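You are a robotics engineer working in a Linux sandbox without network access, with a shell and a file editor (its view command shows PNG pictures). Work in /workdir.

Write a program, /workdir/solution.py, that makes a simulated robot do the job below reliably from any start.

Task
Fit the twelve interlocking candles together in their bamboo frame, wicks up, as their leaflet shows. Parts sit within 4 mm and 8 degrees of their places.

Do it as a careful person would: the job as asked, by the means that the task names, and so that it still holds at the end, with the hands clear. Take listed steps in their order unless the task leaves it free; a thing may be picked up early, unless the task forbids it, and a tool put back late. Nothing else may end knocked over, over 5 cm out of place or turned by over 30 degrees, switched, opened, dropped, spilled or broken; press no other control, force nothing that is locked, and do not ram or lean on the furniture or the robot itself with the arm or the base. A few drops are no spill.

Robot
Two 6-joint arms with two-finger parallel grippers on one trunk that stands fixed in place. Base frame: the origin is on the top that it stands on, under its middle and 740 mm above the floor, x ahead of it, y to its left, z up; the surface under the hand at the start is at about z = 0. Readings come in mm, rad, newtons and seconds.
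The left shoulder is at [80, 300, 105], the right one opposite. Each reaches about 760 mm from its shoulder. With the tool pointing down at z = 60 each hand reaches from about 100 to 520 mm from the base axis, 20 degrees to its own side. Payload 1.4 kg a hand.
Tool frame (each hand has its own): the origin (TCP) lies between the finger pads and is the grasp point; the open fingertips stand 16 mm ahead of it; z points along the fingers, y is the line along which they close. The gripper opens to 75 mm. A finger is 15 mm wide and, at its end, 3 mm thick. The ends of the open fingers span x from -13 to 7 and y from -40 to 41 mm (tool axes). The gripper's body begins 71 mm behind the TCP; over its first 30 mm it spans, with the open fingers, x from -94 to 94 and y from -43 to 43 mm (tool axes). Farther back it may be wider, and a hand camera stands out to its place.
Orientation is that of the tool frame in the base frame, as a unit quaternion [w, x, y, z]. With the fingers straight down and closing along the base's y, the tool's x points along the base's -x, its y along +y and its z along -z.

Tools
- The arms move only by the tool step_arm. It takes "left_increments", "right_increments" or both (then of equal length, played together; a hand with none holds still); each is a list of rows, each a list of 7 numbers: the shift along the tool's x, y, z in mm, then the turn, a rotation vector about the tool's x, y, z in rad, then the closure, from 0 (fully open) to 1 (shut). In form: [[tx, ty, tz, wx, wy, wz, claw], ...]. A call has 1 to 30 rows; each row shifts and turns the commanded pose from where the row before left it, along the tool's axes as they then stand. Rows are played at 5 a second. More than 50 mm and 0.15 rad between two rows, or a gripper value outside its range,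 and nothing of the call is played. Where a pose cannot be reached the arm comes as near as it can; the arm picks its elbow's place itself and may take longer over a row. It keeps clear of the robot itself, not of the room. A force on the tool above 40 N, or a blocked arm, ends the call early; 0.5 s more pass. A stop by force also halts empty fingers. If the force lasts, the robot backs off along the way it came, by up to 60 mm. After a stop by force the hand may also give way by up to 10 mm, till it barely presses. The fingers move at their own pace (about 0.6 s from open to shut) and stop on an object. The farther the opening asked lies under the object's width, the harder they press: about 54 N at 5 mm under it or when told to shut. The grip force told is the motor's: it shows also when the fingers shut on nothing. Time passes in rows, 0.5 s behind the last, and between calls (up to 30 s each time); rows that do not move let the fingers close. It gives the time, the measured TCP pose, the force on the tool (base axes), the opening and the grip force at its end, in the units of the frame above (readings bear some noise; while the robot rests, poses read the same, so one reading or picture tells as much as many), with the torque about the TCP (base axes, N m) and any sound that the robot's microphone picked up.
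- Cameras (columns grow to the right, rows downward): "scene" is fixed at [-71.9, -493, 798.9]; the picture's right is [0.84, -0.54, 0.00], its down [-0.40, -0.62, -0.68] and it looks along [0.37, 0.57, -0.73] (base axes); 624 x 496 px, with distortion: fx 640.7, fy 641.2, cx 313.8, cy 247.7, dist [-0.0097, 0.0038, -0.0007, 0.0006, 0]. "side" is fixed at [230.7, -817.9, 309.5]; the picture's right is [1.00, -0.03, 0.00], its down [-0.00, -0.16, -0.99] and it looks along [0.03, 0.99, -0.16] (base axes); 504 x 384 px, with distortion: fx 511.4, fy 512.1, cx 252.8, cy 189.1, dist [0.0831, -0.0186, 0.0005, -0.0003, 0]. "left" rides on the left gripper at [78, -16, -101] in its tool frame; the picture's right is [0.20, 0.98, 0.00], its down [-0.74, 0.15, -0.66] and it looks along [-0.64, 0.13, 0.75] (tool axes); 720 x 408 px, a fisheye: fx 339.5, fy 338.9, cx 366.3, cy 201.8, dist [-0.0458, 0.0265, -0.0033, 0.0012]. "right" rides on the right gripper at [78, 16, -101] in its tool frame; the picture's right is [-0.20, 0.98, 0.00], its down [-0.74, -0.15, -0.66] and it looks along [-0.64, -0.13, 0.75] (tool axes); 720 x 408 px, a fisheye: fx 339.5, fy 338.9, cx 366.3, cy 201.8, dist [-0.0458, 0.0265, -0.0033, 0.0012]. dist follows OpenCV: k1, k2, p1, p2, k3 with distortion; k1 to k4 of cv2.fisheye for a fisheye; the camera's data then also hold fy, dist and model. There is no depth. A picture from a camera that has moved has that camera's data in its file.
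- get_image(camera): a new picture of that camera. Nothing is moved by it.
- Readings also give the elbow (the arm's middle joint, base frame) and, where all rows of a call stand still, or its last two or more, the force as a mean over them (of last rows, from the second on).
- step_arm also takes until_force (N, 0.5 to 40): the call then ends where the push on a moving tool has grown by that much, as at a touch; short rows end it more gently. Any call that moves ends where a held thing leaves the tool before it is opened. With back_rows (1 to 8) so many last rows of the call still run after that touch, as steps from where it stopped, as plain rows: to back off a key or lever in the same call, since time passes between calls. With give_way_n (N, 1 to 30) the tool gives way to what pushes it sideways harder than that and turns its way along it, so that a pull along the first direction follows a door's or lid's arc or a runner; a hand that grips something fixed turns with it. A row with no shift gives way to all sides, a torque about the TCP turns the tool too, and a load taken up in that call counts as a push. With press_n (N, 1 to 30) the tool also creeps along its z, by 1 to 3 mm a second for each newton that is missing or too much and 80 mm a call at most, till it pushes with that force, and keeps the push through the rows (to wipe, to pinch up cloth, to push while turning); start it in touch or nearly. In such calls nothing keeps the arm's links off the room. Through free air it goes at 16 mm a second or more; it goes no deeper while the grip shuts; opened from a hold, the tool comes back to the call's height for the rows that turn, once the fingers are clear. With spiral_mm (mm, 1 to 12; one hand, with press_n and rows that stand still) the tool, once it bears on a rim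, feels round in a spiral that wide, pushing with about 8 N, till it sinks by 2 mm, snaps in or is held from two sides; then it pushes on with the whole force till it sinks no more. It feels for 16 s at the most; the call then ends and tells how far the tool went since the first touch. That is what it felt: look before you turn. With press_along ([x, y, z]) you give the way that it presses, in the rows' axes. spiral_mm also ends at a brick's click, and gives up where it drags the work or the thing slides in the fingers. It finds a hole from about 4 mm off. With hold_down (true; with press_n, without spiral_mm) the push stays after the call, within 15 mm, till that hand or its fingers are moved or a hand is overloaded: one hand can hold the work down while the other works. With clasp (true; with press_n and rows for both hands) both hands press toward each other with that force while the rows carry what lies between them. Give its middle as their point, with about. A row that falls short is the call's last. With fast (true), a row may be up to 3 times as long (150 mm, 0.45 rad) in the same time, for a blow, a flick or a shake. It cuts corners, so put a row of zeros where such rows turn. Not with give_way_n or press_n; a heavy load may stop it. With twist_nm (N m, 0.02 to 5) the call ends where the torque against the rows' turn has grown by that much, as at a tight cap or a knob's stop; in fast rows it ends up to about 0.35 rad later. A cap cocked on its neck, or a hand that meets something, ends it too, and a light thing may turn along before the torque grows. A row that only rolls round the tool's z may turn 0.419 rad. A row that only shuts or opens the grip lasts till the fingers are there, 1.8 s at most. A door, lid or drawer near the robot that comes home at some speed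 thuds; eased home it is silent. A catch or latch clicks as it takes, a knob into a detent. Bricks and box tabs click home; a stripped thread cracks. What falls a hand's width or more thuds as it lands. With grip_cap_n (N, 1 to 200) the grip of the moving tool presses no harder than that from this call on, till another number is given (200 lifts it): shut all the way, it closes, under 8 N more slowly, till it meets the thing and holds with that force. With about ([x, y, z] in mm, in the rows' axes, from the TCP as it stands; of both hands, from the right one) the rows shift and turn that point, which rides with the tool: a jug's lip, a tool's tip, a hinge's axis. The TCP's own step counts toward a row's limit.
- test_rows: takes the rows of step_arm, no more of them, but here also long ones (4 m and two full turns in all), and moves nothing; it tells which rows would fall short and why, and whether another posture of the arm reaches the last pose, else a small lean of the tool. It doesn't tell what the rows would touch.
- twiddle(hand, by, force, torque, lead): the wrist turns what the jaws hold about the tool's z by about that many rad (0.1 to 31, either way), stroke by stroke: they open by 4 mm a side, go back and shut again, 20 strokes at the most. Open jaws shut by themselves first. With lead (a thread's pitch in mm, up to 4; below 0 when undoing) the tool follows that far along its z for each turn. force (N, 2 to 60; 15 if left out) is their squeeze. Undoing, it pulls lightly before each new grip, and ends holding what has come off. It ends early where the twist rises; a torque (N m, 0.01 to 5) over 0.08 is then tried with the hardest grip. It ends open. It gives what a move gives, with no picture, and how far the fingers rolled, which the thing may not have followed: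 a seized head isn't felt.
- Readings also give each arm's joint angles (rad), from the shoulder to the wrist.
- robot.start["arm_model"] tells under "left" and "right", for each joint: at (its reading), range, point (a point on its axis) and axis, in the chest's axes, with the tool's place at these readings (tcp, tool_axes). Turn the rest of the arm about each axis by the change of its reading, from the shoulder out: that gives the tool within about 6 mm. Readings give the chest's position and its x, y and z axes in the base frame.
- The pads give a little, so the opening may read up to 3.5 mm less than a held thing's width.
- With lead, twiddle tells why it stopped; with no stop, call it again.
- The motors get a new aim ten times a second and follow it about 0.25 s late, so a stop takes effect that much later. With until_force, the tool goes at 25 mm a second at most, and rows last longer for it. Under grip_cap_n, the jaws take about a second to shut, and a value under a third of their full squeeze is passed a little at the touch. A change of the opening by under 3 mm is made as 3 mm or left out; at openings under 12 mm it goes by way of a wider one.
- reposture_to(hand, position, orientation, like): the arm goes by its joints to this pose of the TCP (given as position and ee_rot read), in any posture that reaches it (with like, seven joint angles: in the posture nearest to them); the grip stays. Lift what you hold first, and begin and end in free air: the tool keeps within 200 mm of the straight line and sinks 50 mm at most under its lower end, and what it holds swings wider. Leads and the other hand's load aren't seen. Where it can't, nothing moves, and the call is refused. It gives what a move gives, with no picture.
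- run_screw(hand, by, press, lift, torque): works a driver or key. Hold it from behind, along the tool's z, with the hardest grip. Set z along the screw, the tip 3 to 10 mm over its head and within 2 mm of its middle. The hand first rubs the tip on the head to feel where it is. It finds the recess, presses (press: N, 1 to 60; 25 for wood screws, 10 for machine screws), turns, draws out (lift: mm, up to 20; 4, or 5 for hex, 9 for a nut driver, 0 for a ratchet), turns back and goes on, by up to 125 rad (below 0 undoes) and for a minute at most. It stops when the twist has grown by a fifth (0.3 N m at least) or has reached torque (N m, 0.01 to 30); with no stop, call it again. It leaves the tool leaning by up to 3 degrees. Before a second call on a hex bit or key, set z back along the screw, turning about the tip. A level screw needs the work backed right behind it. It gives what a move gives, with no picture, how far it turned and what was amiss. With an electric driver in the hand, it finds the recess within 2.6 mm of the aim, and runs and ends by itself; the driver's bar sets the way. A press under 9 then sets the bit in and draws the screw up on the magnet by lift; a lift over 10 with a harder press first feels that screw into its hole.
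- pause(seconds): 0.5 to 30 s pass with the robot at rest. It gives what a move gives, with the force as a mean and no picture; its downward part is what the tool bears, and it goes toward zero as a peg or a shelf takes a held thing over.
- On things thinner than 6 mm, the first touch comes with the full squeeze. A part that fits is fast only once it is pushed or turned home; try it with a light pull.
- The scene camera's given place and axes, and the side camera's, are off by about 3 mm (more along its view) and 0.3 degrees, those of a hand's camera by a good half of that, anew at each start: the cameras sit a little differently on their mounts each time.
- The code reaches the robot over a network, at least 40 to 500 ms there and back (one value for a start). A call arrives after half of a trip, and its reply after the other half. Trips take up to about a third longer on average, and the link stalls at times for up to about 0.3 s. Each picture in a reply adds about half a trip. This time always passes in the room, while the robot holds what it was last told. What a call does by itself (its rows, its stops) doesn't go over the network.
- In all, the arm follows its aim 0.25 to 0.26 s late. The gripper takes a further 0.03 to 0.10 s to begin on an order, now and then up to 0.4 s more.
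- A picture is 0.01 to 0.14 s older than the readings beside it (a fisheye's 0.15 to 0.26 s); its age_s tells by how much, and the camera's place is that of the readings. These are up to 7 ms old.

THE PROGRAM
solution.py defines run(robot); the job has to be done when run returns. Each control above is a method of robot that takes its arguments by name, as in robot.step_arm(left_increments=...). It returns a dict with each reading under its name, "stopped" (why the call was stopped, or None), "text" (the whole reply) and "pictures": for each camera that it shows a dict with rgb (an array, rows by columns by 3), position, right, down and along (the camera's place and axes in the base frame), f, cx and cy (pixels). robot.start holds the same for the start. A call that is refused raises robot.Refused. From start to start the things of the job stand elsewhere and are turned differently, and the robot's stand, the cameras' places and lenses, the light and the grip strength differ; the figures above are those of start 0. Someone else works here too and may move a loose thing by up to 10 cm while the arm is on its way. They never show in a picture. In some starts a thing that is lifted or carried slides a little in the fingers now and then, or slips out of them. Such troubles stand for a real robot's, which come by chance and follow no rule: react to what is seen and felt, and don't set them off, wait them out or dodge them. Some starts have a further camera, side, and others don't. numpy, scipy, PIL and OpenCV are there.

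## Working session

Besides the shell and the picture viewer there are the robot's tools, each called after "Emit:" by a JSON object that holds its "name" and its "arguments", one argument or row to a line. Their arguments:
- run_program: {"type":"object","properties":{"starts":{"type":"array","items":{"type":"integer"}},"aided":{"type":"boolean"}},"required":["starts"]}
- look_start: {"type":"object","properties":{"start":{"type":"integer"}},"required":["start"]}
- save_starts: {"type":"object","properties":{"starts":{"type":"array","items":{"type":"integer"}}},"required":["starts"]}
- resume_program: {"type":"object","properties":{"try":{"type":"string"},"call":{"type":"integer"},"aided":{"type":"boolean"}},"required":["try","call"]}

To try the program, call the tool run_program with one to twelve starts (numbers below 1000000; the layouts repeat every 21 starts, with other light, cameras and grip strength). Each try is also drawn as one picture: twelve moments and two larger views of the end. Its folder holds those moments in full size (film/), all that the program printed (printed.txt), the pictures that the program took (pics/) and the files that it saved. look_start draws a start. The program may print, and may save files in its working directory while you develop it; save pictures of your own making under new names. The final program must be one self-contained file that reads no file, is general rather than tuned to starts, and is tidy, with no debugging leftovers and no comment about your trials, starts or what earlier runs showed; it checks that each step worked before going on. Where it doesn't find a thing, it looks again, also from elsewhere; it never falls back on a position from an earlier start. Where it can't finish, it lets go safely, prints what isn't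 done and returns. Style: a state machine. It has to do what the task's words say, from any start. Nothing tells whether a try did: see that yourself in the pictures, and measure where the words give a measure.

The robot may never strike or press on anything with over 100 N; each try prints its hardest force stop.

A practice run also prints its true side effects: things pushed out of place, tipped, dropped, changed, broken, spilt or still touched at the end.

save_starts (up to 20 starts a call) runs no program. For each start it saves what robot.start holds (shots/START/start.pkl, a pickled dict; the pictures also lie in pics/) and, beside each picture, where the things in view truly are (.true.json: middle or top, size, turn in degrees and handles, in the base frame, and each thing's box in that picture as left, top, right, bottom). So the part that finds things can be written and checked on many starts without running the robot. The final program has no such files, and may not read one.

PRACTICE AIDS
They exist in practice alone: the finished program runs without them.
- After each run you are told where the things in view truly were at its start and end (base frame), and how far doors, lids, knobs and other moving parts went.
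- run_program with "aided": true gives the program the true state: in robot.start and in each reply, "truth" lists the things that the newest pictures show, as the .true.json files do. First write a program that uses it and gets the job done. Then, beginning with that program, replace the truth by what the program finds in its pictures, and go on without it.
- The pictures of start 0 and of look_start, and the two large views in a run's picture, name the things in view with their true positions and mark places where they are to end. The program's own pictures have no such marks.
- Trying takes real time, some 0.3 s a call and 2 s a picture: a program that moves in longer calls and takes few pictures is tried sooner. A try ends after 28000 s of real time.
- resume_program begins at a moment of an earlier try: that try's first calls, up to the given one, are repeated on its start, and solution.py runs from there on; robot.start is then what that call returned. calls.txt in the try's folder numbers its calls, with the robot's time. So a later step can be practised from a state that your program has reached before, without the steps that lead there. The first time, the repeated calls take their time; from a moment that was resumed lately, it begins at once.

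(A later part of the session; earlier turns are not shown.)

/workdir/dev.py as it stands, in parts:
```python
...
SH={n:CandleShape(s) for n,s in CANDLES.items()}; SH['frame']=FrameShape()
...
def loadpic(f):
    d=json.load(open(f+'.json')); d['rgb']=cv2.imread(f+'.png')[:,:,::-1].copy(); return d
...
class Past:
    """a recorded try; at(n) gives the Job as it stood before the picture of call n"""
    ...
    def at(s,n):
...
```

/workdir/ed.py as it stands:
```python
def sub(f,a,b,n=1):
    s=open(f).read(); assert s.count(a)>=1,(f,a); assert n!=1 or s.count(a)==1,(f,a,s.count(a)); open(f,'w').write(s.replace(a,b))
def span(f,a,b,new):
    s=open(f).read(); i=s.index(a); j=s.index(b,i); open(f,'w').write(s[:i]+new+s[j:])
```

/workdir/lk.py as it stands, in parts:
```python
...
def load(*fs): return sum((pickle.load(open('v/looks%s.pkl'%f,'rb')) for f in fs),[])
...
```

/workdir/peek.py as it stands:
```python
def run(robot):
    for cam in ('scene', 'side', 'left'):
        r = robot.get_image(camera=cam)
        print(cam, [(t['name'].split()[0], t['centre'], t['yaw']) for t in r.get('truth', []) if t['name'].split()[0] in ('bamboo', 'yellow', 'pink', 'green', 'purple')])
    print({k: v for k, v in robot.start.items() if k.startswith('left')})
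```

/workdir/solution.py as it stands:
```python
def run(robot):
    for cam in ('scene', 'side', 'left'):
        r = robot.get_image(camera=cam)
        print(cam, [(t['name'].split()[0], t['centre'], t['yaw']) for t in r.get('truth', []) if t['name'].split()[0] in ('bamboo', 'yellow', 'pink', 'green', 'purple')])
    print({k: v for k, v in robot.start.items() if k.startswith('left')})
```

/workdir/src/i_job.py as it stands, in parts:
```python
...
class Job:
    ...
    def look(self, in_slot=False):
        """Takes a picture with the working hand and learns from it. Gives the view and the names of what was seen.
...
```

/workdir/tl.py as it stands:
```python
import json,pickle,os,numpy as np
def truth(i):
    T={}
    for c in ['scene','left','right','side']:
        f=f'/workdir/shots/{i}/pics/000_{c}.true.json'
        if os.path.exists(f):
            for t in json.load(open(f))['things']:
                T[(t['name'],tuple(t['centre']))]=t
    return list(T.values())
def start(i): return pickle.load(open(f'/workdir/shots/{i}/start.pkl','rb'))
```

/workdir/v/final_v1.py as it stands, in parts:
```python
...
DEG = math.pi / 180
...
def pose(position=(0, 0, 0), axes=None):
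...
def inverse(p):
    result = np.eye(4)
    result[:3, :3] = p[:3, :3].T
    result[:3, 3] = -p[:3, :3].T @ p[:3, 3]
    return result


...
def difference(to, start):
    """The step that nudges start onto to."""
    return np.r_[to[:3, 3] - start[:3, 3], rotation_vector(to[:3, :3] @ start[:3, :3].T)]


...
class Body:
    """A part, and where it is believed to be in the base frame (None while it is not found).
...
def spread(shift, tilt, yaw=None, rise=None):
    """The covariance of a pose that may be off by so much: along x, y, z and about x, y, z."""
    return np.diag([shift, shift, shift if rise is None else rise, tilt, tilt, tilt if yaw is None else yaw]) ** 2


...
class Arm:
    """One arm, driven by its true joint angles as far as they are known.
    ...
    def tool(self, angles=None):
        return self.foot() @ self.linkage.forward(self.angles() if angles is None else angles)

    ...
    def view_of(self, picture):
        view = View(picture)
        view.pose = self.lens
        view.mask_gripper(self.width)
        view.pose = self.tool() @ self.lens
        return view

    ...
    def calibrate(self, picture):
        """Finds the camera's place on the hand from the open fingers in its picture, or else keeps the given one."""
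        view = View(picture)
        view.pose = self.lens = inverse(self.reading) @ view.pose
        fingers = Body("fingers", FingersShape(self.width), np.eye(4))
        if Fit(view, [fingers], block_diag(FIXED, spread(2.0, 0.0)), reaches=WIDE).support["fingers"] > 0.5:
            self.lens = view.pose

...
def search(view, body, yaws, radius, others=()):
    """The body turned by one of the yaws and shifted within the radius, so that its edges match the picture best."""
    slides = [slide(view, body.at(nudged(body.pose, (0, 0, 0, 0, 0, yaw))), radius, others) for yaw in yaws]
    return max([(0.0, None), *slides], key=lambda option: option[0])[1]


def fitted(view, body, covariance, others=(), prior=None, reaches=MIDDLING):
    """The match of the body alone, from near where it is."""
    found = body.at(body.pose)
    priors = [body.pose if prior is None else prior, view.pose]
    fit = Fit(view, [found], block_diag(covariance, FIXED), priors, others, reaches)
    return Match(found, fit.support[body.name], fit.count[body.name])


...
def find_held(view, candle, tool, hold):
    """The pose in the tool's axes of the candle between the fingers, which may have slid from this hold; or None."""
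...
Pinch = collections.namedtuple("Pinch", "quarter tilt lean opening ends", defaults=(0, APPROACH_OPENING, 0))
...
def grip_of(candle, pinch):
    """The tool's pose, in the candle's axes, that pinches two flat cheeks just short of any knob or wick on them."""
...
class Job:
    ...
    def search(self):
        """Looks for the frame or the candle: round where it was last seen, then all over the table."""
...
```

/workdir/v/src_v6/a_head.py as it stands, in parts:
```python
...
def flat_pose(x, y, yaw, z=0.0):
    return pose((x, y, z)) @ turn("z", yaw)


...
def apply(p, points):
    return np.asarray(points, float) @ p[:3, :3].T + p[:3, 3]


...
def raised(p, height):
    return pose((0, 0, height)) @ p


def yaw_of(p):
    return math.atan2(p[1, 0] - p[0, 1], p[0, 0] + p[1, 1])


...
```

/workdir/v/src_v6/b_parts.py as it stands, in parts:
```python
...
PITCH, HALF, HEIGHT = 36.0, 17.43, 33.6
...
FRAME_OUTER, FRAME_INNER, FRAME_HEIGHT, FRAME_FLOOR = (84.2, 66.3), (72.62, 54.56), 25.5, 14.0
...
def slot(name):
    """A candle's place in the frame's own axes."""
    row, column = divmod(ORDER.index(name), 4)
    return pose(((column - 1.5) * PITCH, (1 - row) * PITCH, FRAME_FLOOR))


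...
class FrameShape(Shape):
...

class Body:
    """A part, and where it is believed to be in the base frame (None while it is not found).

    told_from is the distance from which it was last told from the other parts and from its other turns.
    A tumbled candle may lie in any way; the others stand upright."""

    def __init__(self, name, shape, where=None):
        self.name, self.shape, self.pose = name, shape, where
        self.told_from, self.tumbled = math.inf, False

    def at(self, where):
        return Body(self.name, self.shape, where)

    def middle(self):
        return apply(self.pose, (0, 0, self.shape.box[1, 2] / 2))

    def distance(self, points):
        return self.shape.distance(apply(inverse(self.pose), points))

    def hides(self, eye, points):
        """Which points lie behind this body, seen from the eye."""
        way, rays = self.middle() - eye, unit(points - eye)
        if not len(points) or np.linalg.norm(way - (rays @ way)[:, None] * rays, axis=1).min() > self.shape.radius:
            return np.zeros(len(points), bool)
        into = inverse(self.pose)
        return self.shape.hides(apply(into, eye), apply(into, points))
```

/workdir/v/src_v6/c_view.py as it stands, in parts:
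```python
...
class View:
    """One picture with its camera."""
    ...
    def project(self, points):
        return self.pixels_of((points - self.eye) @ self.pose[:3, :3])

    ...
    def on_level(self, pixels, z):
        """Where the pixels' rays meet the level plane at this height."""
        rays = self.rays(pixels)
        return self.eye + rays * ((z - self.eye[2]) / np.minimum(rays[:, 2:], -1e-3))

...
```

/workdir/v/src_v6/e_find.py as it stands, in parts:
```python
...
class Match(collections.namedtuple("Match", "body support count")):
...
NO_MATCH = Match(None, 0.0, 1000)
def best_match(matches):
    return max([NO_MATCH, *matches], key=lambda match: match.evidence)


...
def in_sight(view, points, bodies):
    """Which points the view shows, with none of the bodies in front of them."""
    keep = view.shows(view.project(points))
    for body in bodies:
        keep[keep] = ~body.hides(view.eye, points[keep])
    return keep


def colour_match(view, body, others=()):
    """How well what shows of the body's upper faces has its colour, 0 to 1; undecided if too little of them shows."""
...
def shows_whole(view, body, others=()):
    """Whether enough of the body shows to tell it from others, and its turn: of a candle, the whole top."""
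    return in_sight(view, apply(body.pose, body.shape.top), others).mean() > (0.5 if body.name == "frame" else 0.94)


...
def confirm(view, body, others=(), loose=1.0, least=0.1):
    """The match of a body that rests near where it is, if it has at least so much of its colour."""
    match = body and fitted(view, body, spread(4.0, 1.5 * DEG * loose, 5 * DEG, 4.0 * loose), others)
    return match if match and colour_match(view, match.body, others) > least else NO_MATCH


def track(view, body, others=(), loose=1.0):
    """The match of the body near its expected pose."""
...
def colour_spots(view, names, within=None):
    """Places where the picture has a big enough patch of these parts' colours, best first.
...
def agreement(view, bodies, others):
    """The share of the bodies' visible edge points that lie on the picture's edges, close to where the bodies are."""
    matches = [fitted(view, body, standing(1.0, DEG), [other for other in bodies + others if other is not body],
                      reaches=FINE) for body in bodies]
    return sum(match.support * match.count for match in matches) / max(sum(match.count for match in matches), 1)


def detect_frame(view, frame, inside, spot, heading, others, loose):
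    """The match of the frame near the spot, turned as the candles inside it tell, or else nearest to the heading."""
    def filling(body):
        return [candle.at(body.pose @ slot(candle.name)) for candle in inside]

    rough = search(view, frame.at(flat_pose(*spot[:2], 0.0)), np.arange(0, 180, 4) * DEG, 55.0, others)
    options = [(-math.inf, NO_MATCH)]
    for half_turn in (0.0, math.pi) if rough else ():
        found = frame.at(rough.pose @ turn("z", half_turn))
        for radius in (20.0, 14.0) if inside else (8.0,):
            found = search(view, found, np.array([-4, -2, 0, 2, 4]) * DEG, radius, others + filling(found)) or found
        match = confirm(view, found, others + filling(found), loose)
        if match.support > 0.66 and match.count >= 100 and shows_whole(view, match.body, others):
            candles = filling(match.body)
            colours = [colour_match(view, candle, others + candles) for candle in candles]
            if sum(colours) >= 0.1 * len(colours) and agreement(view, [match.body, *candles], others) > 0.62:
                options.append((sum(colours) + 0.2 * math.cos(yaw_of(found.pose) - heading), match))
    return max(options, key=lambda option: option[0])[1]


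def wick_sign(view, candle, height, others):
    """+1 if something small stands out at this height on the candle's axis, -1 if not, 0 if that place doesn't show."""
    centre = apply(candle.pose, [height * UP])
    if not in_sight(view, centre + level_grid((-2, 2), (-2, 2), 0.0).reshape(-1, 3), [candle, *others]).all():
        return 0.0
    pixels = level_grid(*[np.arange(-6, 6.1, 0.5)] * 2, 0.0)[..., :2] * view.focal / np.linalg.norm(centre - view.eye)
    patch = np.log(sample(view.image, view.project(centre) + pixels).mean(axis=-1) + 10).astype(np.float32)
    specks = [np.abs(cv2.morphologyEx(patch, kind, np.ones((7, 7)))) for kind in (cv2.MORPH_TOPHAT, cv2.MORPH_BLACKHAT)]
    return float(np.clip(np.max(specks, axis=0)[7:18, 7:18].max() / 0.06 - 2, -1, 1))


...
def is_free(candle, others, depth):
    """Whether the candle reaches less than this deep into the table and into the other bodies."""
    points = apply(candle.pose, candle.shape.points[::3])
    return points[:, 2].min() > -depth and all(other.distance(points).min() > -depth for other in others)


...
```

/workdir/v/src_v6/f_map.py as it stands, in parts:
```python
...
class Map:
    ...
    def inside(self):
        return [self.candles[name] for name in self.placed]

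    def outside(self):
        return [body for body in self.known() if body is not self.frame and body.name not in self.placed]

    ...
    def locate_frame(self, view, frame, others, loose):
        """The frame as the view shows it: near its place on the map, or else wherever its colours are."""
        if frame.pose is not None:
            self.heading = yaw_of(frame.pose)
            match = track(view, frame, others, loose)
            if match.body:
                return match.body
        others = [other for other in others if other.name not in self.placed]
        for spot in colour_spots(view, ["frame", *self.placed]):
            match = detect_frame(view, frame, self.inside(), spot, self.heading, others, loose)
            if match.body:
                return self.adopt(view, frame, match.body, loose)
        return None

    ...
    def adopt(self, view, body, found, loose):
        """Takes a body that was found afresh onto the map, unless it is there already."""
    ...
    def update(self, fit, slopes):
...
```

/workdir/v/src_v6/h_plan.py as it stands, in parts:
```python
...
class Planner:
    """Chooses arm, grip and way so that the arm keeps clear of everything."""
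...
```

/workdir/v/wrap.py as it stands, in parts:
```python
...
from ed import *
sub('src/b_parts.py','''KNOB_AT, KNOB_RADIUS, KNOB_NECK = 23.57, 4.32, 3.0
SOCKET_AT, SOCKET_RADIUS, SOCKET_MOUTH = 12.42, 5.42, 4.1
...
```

Emit:
{"name": "resume_program", "arguments": {
  "try": "021_start116",
  "call": 191,
  "aided": true
}}

```text
start 116: the program ran to its end; ended at 386 s after 3 calls; force stops 0; side effects: pz green is still touched; picture: runs/023_start116/film.png
truly, at the start (base frame, mm): bamboo candle frame middle [211.0, 153.0, 13.0], turned -85.0 degrees; yellow interlocking candle middle [410.0, 407.0, 17.0], turned -46.0 degrees; white interlocking candle middle [423.0, -44.0, 17.0], turned -1.0 degrees; grey interlocking candle middle [401.0, 129.0, 17.0], turned 124.0 degrees; purple interlocking candle middle [89.0, -47.0, 17.0], turned 177.0 degrees; teal interlocking candle middle [352.0, 59.0, 17.0], turned -67.0 degrees; pink interlocking candle middle [151.0, 390.0, 17.0], turned -137.0 degrees; green interlocking candle middle [277.0, 358.0, 17.0], turned 17.0 degrees; orange interlocking candle middle [245.0, 1.0, 17.0], turned 118.0 degrees; blue interlocking candle middle [220.0, -75.0, 17.0], turned 85.0 degrees; brown interlocking candle middle [371.0, -105.0, 17.0], turned 39.0 degrees; red interlocking candle middle [47.0, 109.0, 17.0], turned -95.0 degrees; black interlocking candle middle [416.0, 225.0, 17.0], turned 23.0 degrees; corner post middle [390.0, -240.0, 55.0], turned -90.0 degrees; wick pin middle [365.0, -292.0, 64.0], turned 90.0 degrees; corner post middle [340.0, -240.0, 55.0], turned -90.0 degrees
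truly, at the end (base frame, mm): bamboo candle frame middle [211.0, 153.0, 13.0], turned -85.0 degrees; yellow interlocking candle middle [236.0, 204.0, 31.0], turned -85.0 degrees; white interlocking candle middle [245.0, 168.0, 31.0], turned -85.0 degrees; grey interlocking candle middle [242.0, 138.0, 31.0], turned -85.0 degrees; purple interlocking candle middle [244.0, 107.0, 31.0], turned -85.0 degrees; teal interlocking candle middle [206.0, 206.0, 31.0], turned -85.0 degrees; pink interlocking candle middle [209.0, 175.0, 31.0], turned -85.0 degrees; green interlocking candle middle [281.0, 359.0, 34.0], turned 17.0 degrees; orange interlocking candle middle [245.0, 1.0, 17.0], turned 118.0 degrees; blue interlocking candle middle [220.0, -75.0, 17.0], turned 85.0 degrees; brown interlocking candle middle [371.0, -105.0, 17.0], turned 39.0 degrees; red interlocking candle middle [47.0, 109.0, 17.0], turned -95.0 degrees; black interlocking candle middle [416.0, 225.0, 17.0], turned 23.0 degrees; smooth mould wall middle [214.0, -215.0, 48.0], turned -90.0 degrees; fluted mould wall middle [252.0, -215.0, 48.0], turned -90.0 degrees; smooth mould wall middle [176.0, -215.0, 48.0], turned -90.0 degrees
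scene [('bamboo', [211.0, 153.0, 13.0], -85.0), ('yellow', [236.0, 204.0, 31.0], -85.0), ('purple', [244.0, 107.0, 31.0], -85.0), ('pink', [209.0, 175.0, 31.0], -85.0), ('green', [281.0, 359.0, 34.0], 17.0)]
side [('bamboo', [211.0, 153.0, 13.0], -85.0), ('yellow', [236.0, 204.0, 31.0], -85.0), ('purple', [244.0, 107.0, 31.0], -85.0), ('pink', [209.0, 175.0, 31.0], -85.0), ('green', [281.0, 359.0, 34.0], 17.0)]
left [('bamboo', [211.0, 153.0, 13.0], -85.0), ('yellow', [236.0, 204.0, 31.0], -85.0), ('purple', [244.0, 107.0, 31.0], -85.0), ('pink', [209.0, 175.0, 31.0], -85.0), ('green', [281.0, 359.0, 34.0], 17.0)]
{'left_position': [286.0, 364.5, 62.9], 'left_ee_rot': [-0.016, -0.149, 0.989, 0.015], 'left_ft_force': [-0.1, 0.9, -0.7], 'left_torque': [0.01, -0.01, -0.03], 'left_width': 35.4, 'left_finger_force': 0.0, 'left_joint angles': [-0.262, 0.084, 0.0, 1.993, 1.091, 1.604, 0.038], 'left_elbow': [101.0, 311.1, 368.1], "left joints allow a turn about the tool's z of": [2.269, -2.094]}
```

Emit:
{"name": "resume_program", "arguments": {
  "try": "021_start116",
  "call": 192,
  "aided": true
}}

```text
start 116: the program ran to its end; ended at 388 s after 3 calls; force stops 0; side effects: none; picture: runs/024_start116/film.png
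truly, at the start (base frame, mm): bamboo candle frame middle [211.0, 153.0, 13.0], turned -85.0 degrees; yellow interlocking candle middle [410.0, 407.0, 17.0], turned -46.0 degrees; white interlocking candle middle [423.0, -44.0, 17.0], turned -1.0 degrees; grey interlocking candle middle [401.0, 129.0, 17.0], turned 124.0 degrees; purple interlocking candle middle [89.0, -47.0, 17.0], turned 177.0 degrees; teal interlocking candle middle [352.0, 59.0, 17.0], turned -67.0 degrees; pink interlocking candle middle [151.0, 390.0, 17.0], turned -137.0 degrees; green interlocking candle middle [277.0, 358.0, 17.0], turned 17.0 degrees; orange interlocking candle middle [245.0, 1.0, 17.0], turned 118.0 degrees; blue interlocking candle middle [220.0, -75.0, 17.0], turned 85.0 degrees; brown interlocking candle middle [371.0, -105.0, 17.0], turned 39.0 degrees; red interlocking candle middle [47.0, 109.0, 17.0], turned -95.0 degrees; black interlocking candle middle [416.0, 225.0, 17.0], turned 23.0 degrees; corner post middle [390.0, -240.0, 55.0], turned -90.0 degrees; wick pin middle [365.0, -292.0, 64.0], turned 90.0 degrees; corner post middle [340.0, -240.0, 55.0], turned -90.0 degrees
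truly, at the end (base frame, mm): bamboo candle frame middle [211.0, 153.0, 13.0], turned -85.0 degrees; yellow interlocking candle middle [236.0, 204.0, 31.0], turned -85.0 degrees; white interlocking candle middle [245.0, 168.0, 31.0], turned -85.0 degrees; grey interlocking candle middle [242.0, 138.0, 31.0], turned -85.0 degrees; purple interlocking candle middle [244.0, 107.0, 31.0], turned -85.0 degrees; teal interlocking candle middle [206.0, 206.0, 31.0], turned -85.0 degrees; pink interlocking candle middle [209.0, 175.0, 31.0], turned -85.0 degrees; green interlocking candle middle [316.0, 359.0, 17.0], turned 17.0 degrees; orange interlocking candle middle [245.0, 1.0, 17.0], turned 118.0 degrees; blue interlocking candle middle [220.0, -75.0, 17.0], turned 85.0 degrees; brown interlocking candle middle [371.0, -105.0, 17.0], turned 39.0 degrees; red interlocking candle middle [47.0, 109.0, 17.0], turned -95.0 degrees; black interlocking candle middle [416.0, 225.0, 17.0], turned 23.0 degrees; smooth mould wall middle [214.0, -215.0, 48.0], turned -90.0 degrees; fluted mould wall middle [252.0, -215.0, 48.0], turned -90.0 degrees; smooth mould wall middle [176.0, -215.0, 48.0], turned -90.0 degrees
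scene [('bamboo', [211.0, 153.0, 13.0], -85.0), ('yellow', [236.0, 204.0, 31.0], -85.0), ('purple', [244.0, 107.0, 31.0], -85.0), ('pink', [209.0, 175.0, 31.0], -85.0), ('green', [316.0, 359.0, 17.0], 17.0)]
side [('bamboo', [211.0, 153.0, 13.0], -85.0), ('yellow', [236.0, 204.0, 31.0], -85.0), ('purple', [244.0, 107.0, 31.0], -85.0), ('pink', [209.0, 175.0, 31.0], -85.0), ('green', [316.0, 359.0, 17.0], 17.0)]
left [('bamboo', [211.0, 153.0, 13.0], -85.0), ('yellow', [236.0, 204.0, 31.0], -85.0), ('purple', [244.0, 107.0, 31.0], -85.0), ('pink', [209.0, 175.0, 31.0], -85.0), ('green', [316.0, 359.0, 17.0], 17.0)]
{'left_position': [292.1, 338.4, 98.4], 'left_ee_rot': [-0.014, -0.068, 0.997, 0.015], 'left_ft_force': [1.4, 0.9, 0.5], 'left_torque': [0.0, -0.01, 0.01], 'left_width': 0.0, 'left_finger_force': 44.3, 'left_joint angles': [-0.14, 0.058, 0.0, 1.878, 1.232, 1.604, -0.003], 'left_elbow': [95.0, 305.1, 369.1], "left joints allow a turn about the tool's z of": [2.094, -2.094]}
```

```bash
cd /workdir && export OMP_NUM_THREADS=1 OPENBLAS_NUM_THREADS=1 && cp v/final_v1.py solution.py; python3 - <<'EOF'
import re,glob,numpy as np
for f in sorted(glob.glob('runs/01[5-9]*/trace.txt')+glob.glob('runs/02*/trace.txt')):
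    for l in open(f):
        m=re.search(r'^\[(\d+).*hold change \[(.*?)\] \[(.*?)\]',l)
        if m:
            a,b=(np.array(x.split(),float) for x in m.groups()[1:])
            if np.abs(a).max()>2.5 or np.abs(b).max()>4: print(f[5:16],m.group(1),a.round(1),b.round(1))
EOF
sed -n 28,80p dev.py; cat > t53.py <<'EOF'
from dev import *
d='runs/021_start116/pics/'; import pickle
st=pickle.load(open('runs/022_start116/log.pkl','rb'))[0][2]; st['pictures']={c:dict(p,rgb=cv2.imdecode(p['rgb'],1)) for c,p in st['pictures'].items()}
R=type('R',(),dict(start=st))(); A=Arm(R,'left'); A.calibrate(st['pictures']['left']); A.width=34.3
c=Body('green',SH['green']); v=A.view_of(loadpic(d+'227_left')); tool=v.pose@inverse(A.lens)
for q in range(4):
    h0=inverse(grip_of(c,Pinch(q,0))); h=find_held(v,c,tool,h0)
    if h is not None: s=difference(h,h0); print(q,s[:3].round(1),(s[3:]/DEG).round(1),fitted(v,c.at(tool@h),spread(.3,.01)).support)
EOF
python3 t53.py
```

```text
015_start22 51 [-6.2 -0.4  0. ] [-0.1 -9.4  0.1]
015_start24 258 [-2.1 -0.1  5. ] [-0.  -6.5  0.4]
015_start32 143 [ 2.8 -0.3 -6.2] [ 0.4  1.7 -0.7]
015_start32 165 [ 3.1 -0.2 -5.1] [ 0.4  2.4 -0.2]
015_start32 187 [ 2.3  0.6 -4.1] [0.1 6.2 0.2]
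015_start32 366 [ 1.8  0.  -2.6] [-0.2  0.3 -0.1]
016_start10 115 [-7.4 -0.2 10.6] [ 0.2 -9.6  0.1]
016_start10 228 [-2.1 -0.4  3.2] [ 0.6 -5.6 -0. ]
016_start3/ 231 [-2.3  0.2  2.8] [ 0.1 -3.7  0.4]
016_start3/ 308 [ 4.   0.4 -1. ] [-0.4  0.5  0.9]
016_start7/ 372 [ 3.2 -0.2  0. ] [-0.  -0.4  0.3]
016_start7/ 453 [-1.6 -0.1  3. ] [-0.1 -2.8 -0.1]
016_start7/ 464 [ 0.1 -0.4 -2.8] [ 0.3  0.2 -0.2]
017_start44 183 [ 0.  -0.  -3.1] [-0.4 -0.7 -0.2]
017_start45 309 [ 3.5  0.2 -1.5] [-0.3 -1.6  0.8]
017_start50 32 [12.2  0.1  3.2] [-0.4  6.   0.9]
017_start52 53 [-1.6  0.3 -3.6] [-0.2 -0.5  0.4]
017_start54 161 [ 9.2 -0.   0.8] [ 0.4  7.2 -0.5]
017_start54 234 [-5.4 -0.3 11.7] [  0.2 -17.4  -0.3]
017_start55 32 [ 5.7 -0.   0. ] [ 0.5  3.1 -0.6]
017_start55 182 [3.8 0.3 0.2] [-0.4  2.9  0.7]
018_start46 33 [-3.8 -0.4 10.7] [ 0.7 -4.8  0.2]
018_start46 143 [ 5.3  0.  -4.6] [ 0.3 11.7  0.8]
018_start46 227 [-2.  -0.3 -2.8] [ 0.2 -1.   0. ]
018_start46 312 [-3.2 -0.   3.8] [-0.1 -7.   0. ]
018_start47 142 [3.5 0.  3. ] [ 0.4  0.6 -0.5]
018_start53 32 [-9.9 -0.4 12.2] [  0.2 -21.2  -0.3]
019_start43 176 [ 2.6  0.3 -0.1] [ 0.1 -0.2  0.1]
019_start46 196 [ 2.8  0.2 -0.4] [ 0.1 -1.   0.2]
019_start46 245 [-1.3 -0.4  2.1] [ 0.3 -5.2 -0. ]
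019_start48 93 [-3.6 -0.2  4.3] [-0.  -0.5 -0.4]
019_start53 56 [-2.2  0.3 -3.1] [-0.2  0.4 -0.2]
019_start53 197 [-2.6 -0.1  1. ] [-0.2  0.4 -0.2]
019_start53 438 [-4.3 -0.2  5.2] [  0.1 -10.1  -0.1]
019_start58 195 [-0.  -0.   3.3] [ 0.2 -1.6 -0. ]
019_start58 422 [3.3 0.2 0.1] [-0.5  0.7  0.8]
022_start11 231 [-2.2  0.   1.1] [ 0.2 -4.2  0.1]
    for n,k,r,t in L:
        for p in r.get('pictures',{}).values(): p['rgb']=cv2.imdecode(p['rgb'],1)
    return L
class Fake:
    def __init__(s,st): s.start=st
def replay(run):
    """yields (arm, picture, tag, reply) for each hand picture, with the arms' readings kept up"""
    L=loadlog(run); s=L[0][2]; AR={c:Arm(Fake(s),c) for c in ('left','right')}
    for c,A in AR.items(): A.calibrate(s['pictures'][c])
    for n,k,r,t in L[1:]:
        for c,A in AR.items():
            if c+'_position' in r: A.read(r)
            if n=='get_image' and c in r['pictures']: yield A,r['pictures'][c],t,r
def against_truth(M,B):
    """rigid planar alignment of the map to the truth; per-body errors"""
    ks=[b for b in M.known() if b.name in B]; P=np.array([b.pose[:2,3] for b in ks]); Q=np.array([B[b.name].pose[:2,3] for b in ks])
    ok=np.linalg.norm(P-Q-np.median(P-Q,0),axis=1)<30
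    p=P-P[ok].mean(0); q=Q-Q[ok].mean(0); a=np.arctan2(np.cross(p[ok],q[ok]).sum(),(p[ok]*q[ok]).sum()); R=rotation((0,0,a))[:2,:2]
    E={b.name:(np.linalg.norm(R@pp-qq),wrap((yaw_of(b.pose)+a-yaw_of(B[b.name].pose))*(2 if b.name=='frame' else 1))/DEG/(2 if b.name=='frame' else 1)) for b,pp,qq in zip(ks,p,q)}
    return a/DEG,(Q[ok]-P[ok]).mean(0),E
def surveyed(i):
    bp,vp,er=pickle.load(open('v/map%d.pkl'%i,'rb')); V=[];AR=[]
    for (A,p,t,r),P in zip(replay('007_start%d'%i),vp):
        v=A.view_of(p); v.pose=P; V.append(v)
        if A not in AR: AR.append(A)
    M=Map(AR)
    for b,P in zip(M.bodies,bp): b.pose=P
    for A,e in zip(AR,er): A.errors=e
    return M,V
def room_picture(R,M):
    im=cv2.applyColorMap(np.clip(R.heights*.8+40*(R.heights>0),0,255).astype(np.uint8),cv2.COLORMAP_JET)[::-1,::-1]; im=cv2.resize(im,None,fx=2,fy=2,interpolation=0)
    for b in M.known():
        P=apply(b.pose,b.shape.points)
        for p in P: im[int((TABLE_XS[-1]-p[0])/2),int((TABLE_YS[-1]-p[1])/2)]=255
    return im
class Past:
    """a recorded try; at(n) gives the Job as it stood before the picture of call n"""
    def __init__(s,run):
        s.dir=sorted(glob.glob(f'/workdir/runs/{run}*'),key=len)[0]; s.L=pickle.load(open(s.dir+'/log.pkl','rb')); s.snaps=pickle.load(open(s.dir+'/snaps.pkl','rb'))
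        s.start=s.reply(0); s.Refused=Exception
    def reply(s,n):
        r=dict(s.L[n][2]); r['pictures']={c:dict(p,rgb=cv2.imdecode(p['rgb'],1)) for c,p in r.get('pictures',{}).items()}; return r
    def get_image(s,camera): return s.reply(s.n)
    def truth(s,n): return true_bodies(s.L[n][2]['truth'])
    def at(s,n):
        s.n=n; d=pickle.loads(pickle.dumps(s.snaps[n]))
        if not hasattr(s,'J'): s.J=Job(s)
        J=s.J; W=J.world
        for b,P,t in zip(W.bodies,d['poses'],d['told']): b.pose=P; b.told_from=t
        for b,t in zip(W.bodies,d.get('tumbled',[False]*13)): b.tumbled=t
        W.placed=d['placed']; W.covariance=d['cov']
        for A,v in zip(J.arms,d['arms']): vars(A).update(v)
        J.hold=d['hold']; J.candle=W.candles.get(d['candle']); J.arm=next(A for A in J.arms if A.side==d['arm'])
2 [-9.6  0.   7.3] [  0.1 -21.2   0. ] 0.7639029622077942
```

```bash
cd /workdir
cat t47.py; cat t49.py; cat drop2.py; cat drop.py; du -sh runs; df -h /workdir | tail -1
```

```text
# frame belief shifted before a logged look: re-found, not seen, or falsely seen?
from dev import *
import time,collections
rng=np.random.default_rng(0); tag=sys.argv[1]; C=collections.Counter(); t0=time.time()
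for run in sys.argv[2:]:
    P=Past(run); prev=None
    for n in sorted(P.snaps):
        t=P.L[n][3]; first=t!=prev; prev=t
        if t not in tag.split(',') or (t=='align' and not first) or P.snaps[n]['poses'][-1] is None: continue
        J=P.at(n); W=J.world; F=W.frame.pose.copy(); w=rng.uniform(0,6.3); d=rng.uniform(5,40 if t=='align' else 100)
        G=nudged(F,(d*np.cos(w),d*np.sin(w),0,0,0,rng.uniform(-20,20)*DEG*rng.choice([.1,1])))
        for b in W.inside()+[W.frame]: b.pose=G@inverse(F)@b.pose
        a,k=P.snaps[n].get('args',((),{})); v,seen=J.look(*a,**k); e=difference(W.frame.pose,F); s=[x for x in seen if x=='frame' or x in W.placed]
        ok=np.linalg.norm(e[:3])<5 and abs(e[5])<2*DEG
        r='found' if ok and s else 'unseen' if not s else 'FALSE'; C[r,len(W.placed)//4]+=1
        if r=='FALSE': print(run,n,t,len(W.placed),'shift %.0f %.0f'%(d,difference(G,F)[5]/DEG),'err %.0f %.0f'%(np.linalg.norm(e[:3]),e[5]/DEG),s)
print(sorted(C.items()),round(time.time()-t0))
# frame lost before a logged look from a lookout/survey-like pose: is it found, and rightly?
from dev import *
import time,collections
C=collections.Counter(); t0=time.time()
for run in sys.argv[2:]:
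    P=Past(run)
    for n in sorted(P.snaps):
        t=P.L[n][3]
        if t not in sys.argv[1].split(',') or P.snaps[n]['poses'][-1] is None: continue
        a,k=P.snaps[n].get('args',((),{})); J=P.at(n); v,seen=J.look(*a,**k); W=J.world; ref=inverse(v.pose)@W.frame.pose
        if 'frame' not in seen: continue
        whole=in_sight(v,apply(W.frame.pose,W.frame.shape.top),[]).mean()
        J=P.at(n); W.heading=yaw_of(W.frame.pose)
        for b in W.inside()+[W.frame]: b.pose=None
        v,seen=J.look(*a,**k); r='unseen'
        if W.frame.pose is not None:
            e=difference(inverse(v.pose)@W.frame.pose,ref); r='found' if np.linalg.norm(e[:3])<4 and np.linalg.norm(e[3:])<3*DEG else 'FALSE'
            if r=='FALSE': print(run,n,t,len(W.placed),'whole %.2f'%whole,e[:3],np.linalg.norm(e[3:])/DEG)
        C[len(W.placed)//4,r]+=1
print(sorted(C.items()),round(time.time()-t0))
_meddle1=_meddle
def _meddle(J):
    rng=np.random.default_rng(int(J.robot.start['pictures']['right']['rgb'].sum())); carry=J.carry; done=set()
    def carry3():
        W=J.world
        if J.plan.spot is None and J.candle not in done and W.frame.pose is not None:
            done.add(J.candle)
            if rng.uniform()<0.2:
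                F=W.frame.pose; rest=[b for b in W.known() if b.name in CANDLES and b.name not in W.placed]
                for k in range(300):
                    w=rng.uniform(0,6.3); d=rng.uniform(30,100); G=nudged(F,(d*np.cos(w),d*np.sin(w),0,0,0,rng.uniform(-20,20)*DEG)); f=W.frame.at(G); pts=apply(G,f.shape.points[::4])
                    if all(b.distance(pts).min()>8 and f.distance(b.middle())>10 for b in rest) and J.planner.room.distance(pts).min()>10 and J.arm.solve(raised(G@inverse(F)@J.entry_tool(),ARRIVAL_RISE),0.05) is not None:
                        for b in W.inside()+[W.frame]: b.pose=G@inverse(F)@b.pose
                        _ODD.append('FRAME%.0f@%d'%(d,len(J.robot.log)-1)); break
        return carry()
    J.carry=carry3; _meddle1(J)
def _meddle(J):
    rng=np.random.default_rng(int(J.robot.start['pictures']['left']['rgb'].sum())); carry=J.carry; done=set()
    def carry2():
        if J.plan.spot is None and J.candle not in done:
            done.add(J.candle); A=J.arm
            if rng.uniform()<0.5:
                a=A.tool(); b=raised(J.entry_tool(),ARRIVAL_RISE); load=apply(J.hold,J.candle.shape.points[::8])
                for k in range(200):
                    t=a.copy(); t[:3,3]+=rng.uniform(0.2,1)*(b-a)[:3,3]; t[2,3]=rng.uniform(75,120); w=rng.uniform(0,6.3)
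                    q=A.solve(nudged(t,np.r_[0,0,0,np.array([np.cos(w),np.sin(w),0])*rng.uniform(20,55)*DEG]),0.05)
                    if q is not None and J.planner.slack(A,q,75,J.world.known(),load)>10:
                        J.go(q,GRIP_WIDTH); A.play_rows([A.command]*4,75); A.set_opening(0); return J.recover
        return carry()
    J.carry=carry2
4.5G	runs
/dev/vda        252G  6.6G   75G   9% /
```

```bash
cd /workdir && export OMP_NUM_THREADS=1 OPENBLAS_NUM_THREADS=1 && cp -r src v/src_v7 && (python3 t49.py search,inspect 019_start43 019_start46 019_start53 & python3 t49.py search,inspect 019_start47 019_start48 019_start58; wait; python3 t49.py check,approach 017_start42 & python3 t49.py align 017_start44; wait) 2>&1 | tail -20
```

```text
[((0, 'found'), 14), ((0, 'unseen'), 4), ((1, 'found'), 6), ((1, 'unseen'), 7), ((2, 'found'), 10), ((2, 'unseen'), 8), ((3, 'found'), 5), ((3, 'unseen'), 2)] 173
019_start48 83 search 2 whole 0.78 [-25.85  -1.87  -1.52] 89.96116593090086
[((0, 'FALSE'), 1), ((0, 'found'), 20), ((0, 'unseen'), 8), ((1, 'found'), 12), ((1, 'unseen'), 12), ((2, 'found'), 12), ((2, 'unseen'), 5), ((3, 'found'), 12), ((3, 'unseen'), 3)] 248
Traceback (most recent call last):
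  File "/workdir/t49.py", line 15, in <module>
    v,seen=J.look(*a,**k); r='unseen'
           ~~~~~~^^^^^^^^
  File "/workdir/src/i_job.py", line 98, in look
    aside = inverse(tool) @ self.world.seat(self.candle) if in_slot else self.hold
                            ~~~~~~~~~~~~~~~^^^^^^^^^^^^^
  File "/workdir/src/f_map.py", line 239, in seat
    return self.frame.pose @ pose(np.r_[-inward * np.sign(place[:2, 3]) * beside_wall, 0.0]) @ place
           ~~~~~~~~~~~~~~~~^~~~~~~~~~~~~~~~~~~~~~~~~~~~~~~~~~~~~~~~~~~~~~~~~~~~~~~~~~~~~~~~~
ValueError: matmul: Input operand 0 does not have enough dimensions (has 0, gufunc core with signature (n?,k),(k,m?)->(n?,m?) requires 1)
[((0, 'found'), 3), ((0, 'unseen'), 5), ((1, 'found'), 2), ((1, 'unseen'), 6), ((2, 'found'), 2), ((2, 'unseen'), 6)] 81
```

```bash
cd /workdir && export OMP_NUM_THREADS=1 OPENBLAS_NUM_THREADS=1 && python3 - <<'EOF'
from ed import *
sub('src/b_parts.py','''class Body:
''','''class RimsShape(Shape):
    """The upper rims of some upright candles, which show whatever stands round them."""
    radius = 0.0

    def __init__(self, candles):
        super().__init__([(apply(candle.pose, candle.shape.top), candle.shape.tangents[:len(candle.shape.top)])
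                          for candle in candles])
        self.box = np.zeros((2, 3))


class Body:
''')
span('src/e_find.py','def detect_frame(','def wick_sign(','''def filling(where, candles):
    """The candles in their places in a frame that has this pose."""
    return [candle.at(where @ slot(candle.name)) for candle in candles]


def find_block(view, candles, near, others, loose):
    """The candles that are fitted together, as the view shows them somewhere near this point; or none."""
    within = np.hypot(TABLE_XS[:, None] - near[0], TABLE_YS - near[1]) < FrameShape.radius
    spots = [(candle, spot) for candle in candles for spot in colour_spots(view, [candle.name], within)[:1]]
    for anchor, spot in spots[:4]:
        top, to_frame = view.on_level(view.project(spot), FRAME_FLOOR + HEIGHT)[0], inverse(slot(anchor.name))
        rims = Body("rims", RimsShape(filling(to_frame, candles)), flat_pose(*top[:2], 0.0, FRAME_FLOOR))
        rough = search(view, rims, np.arange(0, 360, 4) * DEG, 16.0, others)
        block = filling(rough.pose @ to_frame, candles) if rough else []
        if sum(colour_match(view, candle, others) for candle in block) > 0.15 * len(block):
            block = [track(view, candle, others + [other for other in block if other is not candle], loose).body
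                     or candle for candle in block]
            if agreement(view, block, others) > 0.62:
                return block
    return []


def detect_frame(view, frame, block, spot, heading, others, loose):
    """The match of the frame round the block of candles; without one, near the spot and nearest to the heading."""
    if block:
        starts = [frame.at(block[0].pose @ inverse(slot(block[0].name)))]
        starts += [starts[0].at(pose(spot * (1, 1, 0), starts[0].pose[:3, :3]))]
    else:
        starts = [frame.at(flat_pose(*spot[:2], heading))]
    for found in starts:
        stages = [(88, 4, 55.0), (4, 2, 20.0), (4, 2, 8.0)][2 * (bool(block) and found is starts[0]):]
        for span, step, radius in stages:
            found = search(view, found, np.arange(-span, span + 1, step) * DEG, radius, others + block) or found
        match = confirm(view, found, others + block, loose)
        if (match.support > 0.66 and match.count >= 100 and shows_whole(view, match.body, others)
                and all(is_free(candle, [match.body], 5) for candle in block)):
            return match
    return NO_MATCH


''')
sub('src/f_map.py','''            match = detect_frame(view, frame, self.inside(), spot, self.heading, others, loose)
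            if match.body:
                return self.adopt(view, frame, match.body, loose)
''','''            block = find_block(view, self.inside(), spot, others, loose)
            if block or not self.placed:
                match = detect_frame(view, frame, block, spot, self.heading, others, loose)
                if match.body:
                    return self.adopt(view, frame, match.body, loose)
''')
EOF
(python3 t49.py search,inspect 019_start43 019_start46 019_start53 & python3 t49.py search,inspect 019_start47 019_start48 019_start58; wait; python3 t49.py align 017_start44; wait) 2>&1 | tail -20
```

```text
019_start43 131 inspect 2 whole 0.96 [ 2.66  0.89 -3.18] 0.6668894227941727
[((0, 'FALSE'), 1), ((0, 'found'), 12), ((0, 'unseen'), 5), ((1, 'found'), 7), ((1, 'unseen'), 6), ((2, 'found'), 13), ((2, 'unseen'), 5), ((3, 'found'), 7)] 113
019_start58 316 search 8 whole 0.83 [-3.42 -1.15  2.89] 0.8360900306407169
[((0, 'found'), 15), ((0, 'unseen'), 14), ((1, 'found'), 15), ((1, 'unseen'), 9), ((2, 'FALSE'), 1), ((2, 'found'), 11), ((2, 'unseen'), 5), ((3, 'found'), 11), ((3, 'unseen'), 4)] 160
[((0, 'found'), 4), ((0, 'unseen'), 4), ((1, 'found'), 2), ((1, 'unseen'), 6), ((2, 'found'), 1), ((2, 'unseen'), 7)] 69
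```

```bash
cd /workdir && export OMP_NUM_THREADS=1 OPENBLAS_NUM_THREADS=1 && cat > t54.py <<'EOF'
# dataset of views with the frame in sight (posed), for find_block / detect_frame
from dev import *
out=[]
for run in sys.argv[2:]:
    P=Past(run)
    for n in sorted(P.snaps):
        t=P.L[n][3]
        if t not in ('search','inspect') or P.snaps[n]['poses'][-1] is None: continue
        a,k=P.snaps[n].get('args',((),{})); J=P.at(n); v,seen=J.look(*a,**k); W=J.world
        if 'frame' not in seen: continue
        held=[] if J.hold is None else [(J.candle.name,v.pose@inverse(J.arm.lens)@J.hold)]
        for key in ('response','tint'): vars(v).pop(key,None)
        v.plan=v.plan_key=None; v.image=v.image.astype(np.uint8)
        out.append(dict(run=run,n=n,view=vars(v),frame=W.frame.pose,inside=[(c.name,c.pose) for c in W.inside()],others=[(c.name,c.pose) for c in W.outside()]+held))
pickle.dump(out,open(sys.argv[1],'wb')); print(len(out))
EOF
python3 t54.py v/fr1.pkl 019_start43 019_start46 019_start53 & python3 t54.py v/fr2.pkl 019_start47 019_start48 019_start58; wait
cat > t55.py <<'EOF'
from dev import *
import time,collections
C=collections.Counter(); t0=time.time()
def views(f):
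    for d in pickle.load(open(f,'rb')):
        v=View.__new__(View); vars(v).update(d['view']); v.image=v.image.astype(np.float32); mk=lambda L:[Body(n,SH[n],P) for n,P in L]
        yield d,v,Body('frame',SH['frame'],d['frame']),mk(d['inside']),mk(d['others'])
if __name__=='__main__':
  for d,v,F,I,O in views(sys.argv[1]):
    whole=in_sight(v,apply(F.pose,F.shape.top),O).mean(); bw=np.mean([in_sight(v,apply(c.pose,c.shape.top),O).mean() for c in I]) if I else 1
    if whole<0.55 or bw<0.6: continue
    spots=colour_spots(v,['frame']+[c.name for c in I]); r='nospot'
    for s in spots:
        if np.linalg.norm(s[:2]-F.pose[:2,3])<90 and r=='nospot': r='noblock'
        B=find_block(v,I,s,O,1.0)
        if B or not I:
            r='noframe'; m=detect_frame(v,F,B,s,yaw_of(F.pose),O,1.0)
            if m.body: r='found' if np.linalg.norm((m.body.pose-F.pose)[:2,3])<5 and abs(difference(m.body.pose,F.pose)[5])<.05 else 'FALSE'; break
    C[r]+=1
    if r!='found': print(d['run'][4:],d['n'],len(I),r,'frame %.2f block %.2f dist %.0f'%(whole,bw,np.linalg.norm(F.middle()-v.eye)),'spot off',[round(np.linalg.norm(s[:2]-F.pose[:2,3])) for s in spots])
  print(C,round(time.time()-t0))
EOF
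python3 t55.py v/fr1.pkl & python3 t55.py v/fr2.pkl; wait
```

```text
56
85
start43 184 3 noframe frame 0.58 block 0.64 dist 320 spot off [67, 252, 183]
start43 428 12 noframe frame 0.87 block 0.96 dist 235 spot off [32, 295, 197]
start46 123 3 noframe frame 0.71 block 1.00 dist 280 spot off [61, 225, 66]
start46 269 8 noframe frame 0.65 block 0.87 dist 292 spot off [48, 248, 237]
start46 350 10 noframe frame 0.83 block 0.65 dist 271 spot off [61, 182, 184]
start53 368 9 noframe frame 0.90 block 0.87 dist 226 spot off [65]
start53 374 9 noframe frame 0.75 block 0.91 dist 212 spot off [29, 101, 169]
Counter({'found': 37, 'noframe': 7}) 39
start47 80 1 noblock frame 1.00 block 1.00 dist 346 spot off [49]
start47 99 1 noblock frame 0.92 block 1.00 dist 282 spot off [47]
start47 511 10 noblock frame 0.79 block 0.79 dist 245 spot off [63, 222, 106]
start47 513 10 noblock frame 0.85 block 0.79 dist 237 spot off [50, 206, 227]
start48 350 12 noframe frame 0.85 block 0.95 dist 237 spot off [23, 207, 312]
start48 366 11 noframe frame 0.73 block 0.89 dist 201 spot off [54, 73, 190]
start58 40 0 noframe frame 0.87 block 1.00 dist 266 spot off [44]
start58 316 8 noframe frame 0.83 block 0.95 dist 283 spot off [41, 324, 258]
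start58 350 8 noframe frame 0.83 block 0.95 dist 228 spot off [36, 243, 257]
start58 471 12 noframe frame 0.82 block 0.95 dist 234 spot off [50, 289, 299]
start58 476 12 noframe frame 0.84 block 0.94 dist 233 spot off [39, 239, 237]
start58 492 12 noframe frame 0.85 block 0.94 dist 234 spot off [39, 242, 237]
Counter({'found': 43, 'noframe': 8, 'noblock': 4}) 50
```

```bash
cd /workdir && export OMP_NUM_THREADS=1 OPENBLAS_NUM_THREADS=1 && cat > t56.py <<'EOF'
from t55 import *
want={'start43':(184,428),'start46':(123,269,350),'start53':(368,374),'start47':(80,99,511,513),'start48':(350,366),'start58':(40,316,350,471,476,492)}
T=[]
for f in ('v/fr1.pkl','v/fr2.pkl'):
  for d,v,F,I,O in views(f):
    if d['n'] not in want[d['run'][4:]]: continue
    s=colour_spots(v,['frame']+[c.name for c in I])[0]; B=find_block(v,I,s,O,1.0)
    m=confirm(v,F,O+I); txt='true: sup %.2f n %d col %.2f agree %.2f'%(m.support,m.count,colour_match(v,F,O+I),agreement(v,I,O+[F]) if I else 0)
    if B:
        st=F.at(B[0].pose@inverse(slot(B[0].name))); e=difference(st.pose,F.pose); g=search(v,st,np.arange(-4,5,2)*DEG,8.,O+B) or st; m=confirm(v,g,O+B)
        txt+=' | start off %s %s -> sup %.2f'%(e[:3].round(),(e[3:]/DEG).round(),m.support)+(' free %s'%all(is_free(c,[m.body],5) for c in B) if m.body else '')
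    print(d['run'][4:],d['n'],len(I),txt)
EOF
python3 t56.py
```

```text
start43 184 3 true: sup 0.88 n 308 col 0.91 agree 0.79 | start off [-4. -3. -1.] [2. 2. 0.] -> sup 0.86 free False
start43 428 12 true: sup 0.74 n 269 col 0.92 agree 0.79 | start off [-1. -6.  4.] [-1.  1. -0.] -> sup 0.60 free True
start46 123 3 true: sup 0.60 n 381 col 0.89 agree 0.82 | start off [-3. -1. -1.] [ 1. -1. -2.] -> sup 0.58 free True
start46 269 8 true: sup 0.82 n 265 col 0.95 agree 0.85 | start off [-5. -3.  1.] [-1.  0. -1.] -> sup 0.82 free False
start46 350 10 true: sup 0.92 n 423 col 0.98 agree 0.89 | start off [-0. -1.  0.] [ 0.  0. -0.] -> sup 0.91 free False
start53 368 9 true: sup 0.62 n 402 col 0.71 agree 0.74 | start off [-1. -0. -0.] [ 0.  0. -0.] -> sup 0.59 free False
start53 374 9 true: sup 0.55 n 363 col 0.93 agree 0.86 | start off [-2.  1. -1.] [ 1.  0. -1.] -> sup 0.54 free True
start47 80 1 true: sup 0.73 n 657 col 0.90 agree 0.79
start47 99 1 true: sup 0.75 n 622 col 0.89 agree 0.80
start47 511 10 true: sup 0.78 n 332 col 0.98 agree 0.59
start47 513 10 true: sup 0.75 n 415 col 0.97 agree 0.61
start48 350 12 true: sup 0.75 n 243 col 0.83 agree 0.85 | start off [-1. -1. -1.] [ 1.  1. -0.] -> sup 0.58 free False
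start48 366 11 true: sup 0.66 n 204 col 0.80 agree 0.85 | start off [-2. -1.  0.] [ 0.  1. -1.] -> sup 0.65 free True
start58 40 0 true: sup 0.58 n 701 col 0.95 agree 0.00
start58 316 8 true: sup 0.86 n 371 col 0.97 agree 0.78 | start off [-3. -2.  2.] [ 0. -0. -1.] -> sup 0.86 free False
start58 350 8 true: sup 0.73 n 561 col 0.93 agree 0.76 | start off [-1.  1.  1.] [ 1. -0. -0.] -> sup 0.63 free True
start58 471 12 true: sup 0.77 n 288 col 0.92 agree 0.75 | start off [-2.  2.  0.] [ 2. -1.  1.] -> sup 0.61 free False
start58 476 12 true: sup 0.69 n 327 col 0.82 agree 0.82 | start off [-1.  8.  9.] [ 4.  1. -1.] -> sup 0.60 free False
start58 492 12 true: sup 0.73 n 331 col 0.83 agree 0.82 | start off [-0.  8.  9.] [ 4.  0. -1.] -> sup 0.68 free False
```

```bash
cd /workdir && export OMP_NUM_THREADS=1 OPENBLAS_NUM_THREADS=1 && python3 - <<'EOF'
from ed import *
span('src/e_find.py','def filling(','def wick_sign(','''def filling(where, candles):
    """The candles in their places in a frame that has this pose."""
    return [candle.at(where @ slot(candle.name)) for candle in candles]


def on_floor(view, candle):
    """The candle set upright on the frame's floor, along the line on which the view shows its top."""
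    top = view.on_level(view.project(apply(candle.pose, HEIGHT * UP)), FRAME_FLOOR + HEIGHT)[0]
    return candle.at(flat_pose(*top[:2], yaw_of(candle.pose), FRAME_FLOOR))


def find_block(view, candles, near, others, loose):
    """The candles that are fitted together, as the view shows them somewhere near this point; or none."""
    within = np.hypot(TABLE_XS[:, None] - near[0], TABLE_YS - near[1]) < FrameShape.radius + 20
    spots = [(spots[rank], candle) for candle in candles for spots in [colour_spots(view, [candle.name], within)]
             for rank in range(min(len(spots), 1 + 2 // len(candles)))]
    for spot, anchor in spots[:4]:
        to_frame, start = inverse(slot(anchor.name)), on_floor(view, anchor.at(pose(spot - HEIGHT * UP)))
        rims = Body("rims", RimsShape(filling(to_frame, candles)), start.pose)
        rough = search(view, rims, np.arange(0, 360, 4) * DEG, 16.0, others)
        block = filling(rough.pose @ to_frame, candles) if rough else []
        if sum(colour_match(view, candle, others) for candle in block) > 0.15 * len(block):
            for index, candle in enumerate(block):
                match = track(view, candle, others + block[:index] + block[index + 1:], loose)
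                block[index] = on_floor(view, match.body or candle)
            if agreement(view, block, others) > 0.62:
                return block
    return []


def detect_frame(view, frame, block, spot, heading, others, loose):
    """The match of the frame near the spot: round the block of candles, or without one nearest to the heading."""
    starts = [candle.pose @ inverse(slot(candle.name)) for candle in block[:1]]
    start = frame.at(flat_pose(*spot[:2], yaw_of(starts[0]) if block else heading))
    rough = search(view, start, np.arange(-88, 90, 4) * DEG, 55.0, others + block)
    matches = []
    for found in map(frame.at, starts + [(rough or start).pose]):
        for radius in (20.0, 8.0):
            found = search(view, found, np.array([-4, -2, 0, 2, 4]) * DEG, radius, others + block) or found
        matches.append(confirm(view, found, others + block, loose))
    return best_match(match for match in matches if match.support > (0.58 if block else 0.66) and match.count >= 100
                      and shows_whole(view, match.body, others)
                      and all(is_free(candle.at(raised(candle.pose, 6)), [match.body], 5) for candle in block))


''')
EOF
python3 t55.py v/fr1.pkl & python3 t55.py v/fr2.pkl; wait
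```

```text
start53 374 9 noframe frame 0.75 block 0.91 dist 212 spot off [29, 101, 169]
Counter({'found': 43, 'noframe': 1}) 72
start47 80 1 noblock frame 1.00 block 1.00 dist 346 spot off [49]
start47 511 10 noblock frame 0.79 block 0.79 dist 245 spot off [63, 222, 106]
start47 513 10 noblock frame 0.85 block 0.79 dist 237 spot off [50, 206, 227]
start58 40 0 noframe frame 0.87 block 1.00 dist 266 spot off [44]
Counter({'found': 51, 'noblock': 3, 'noframe': 1}) 97
```

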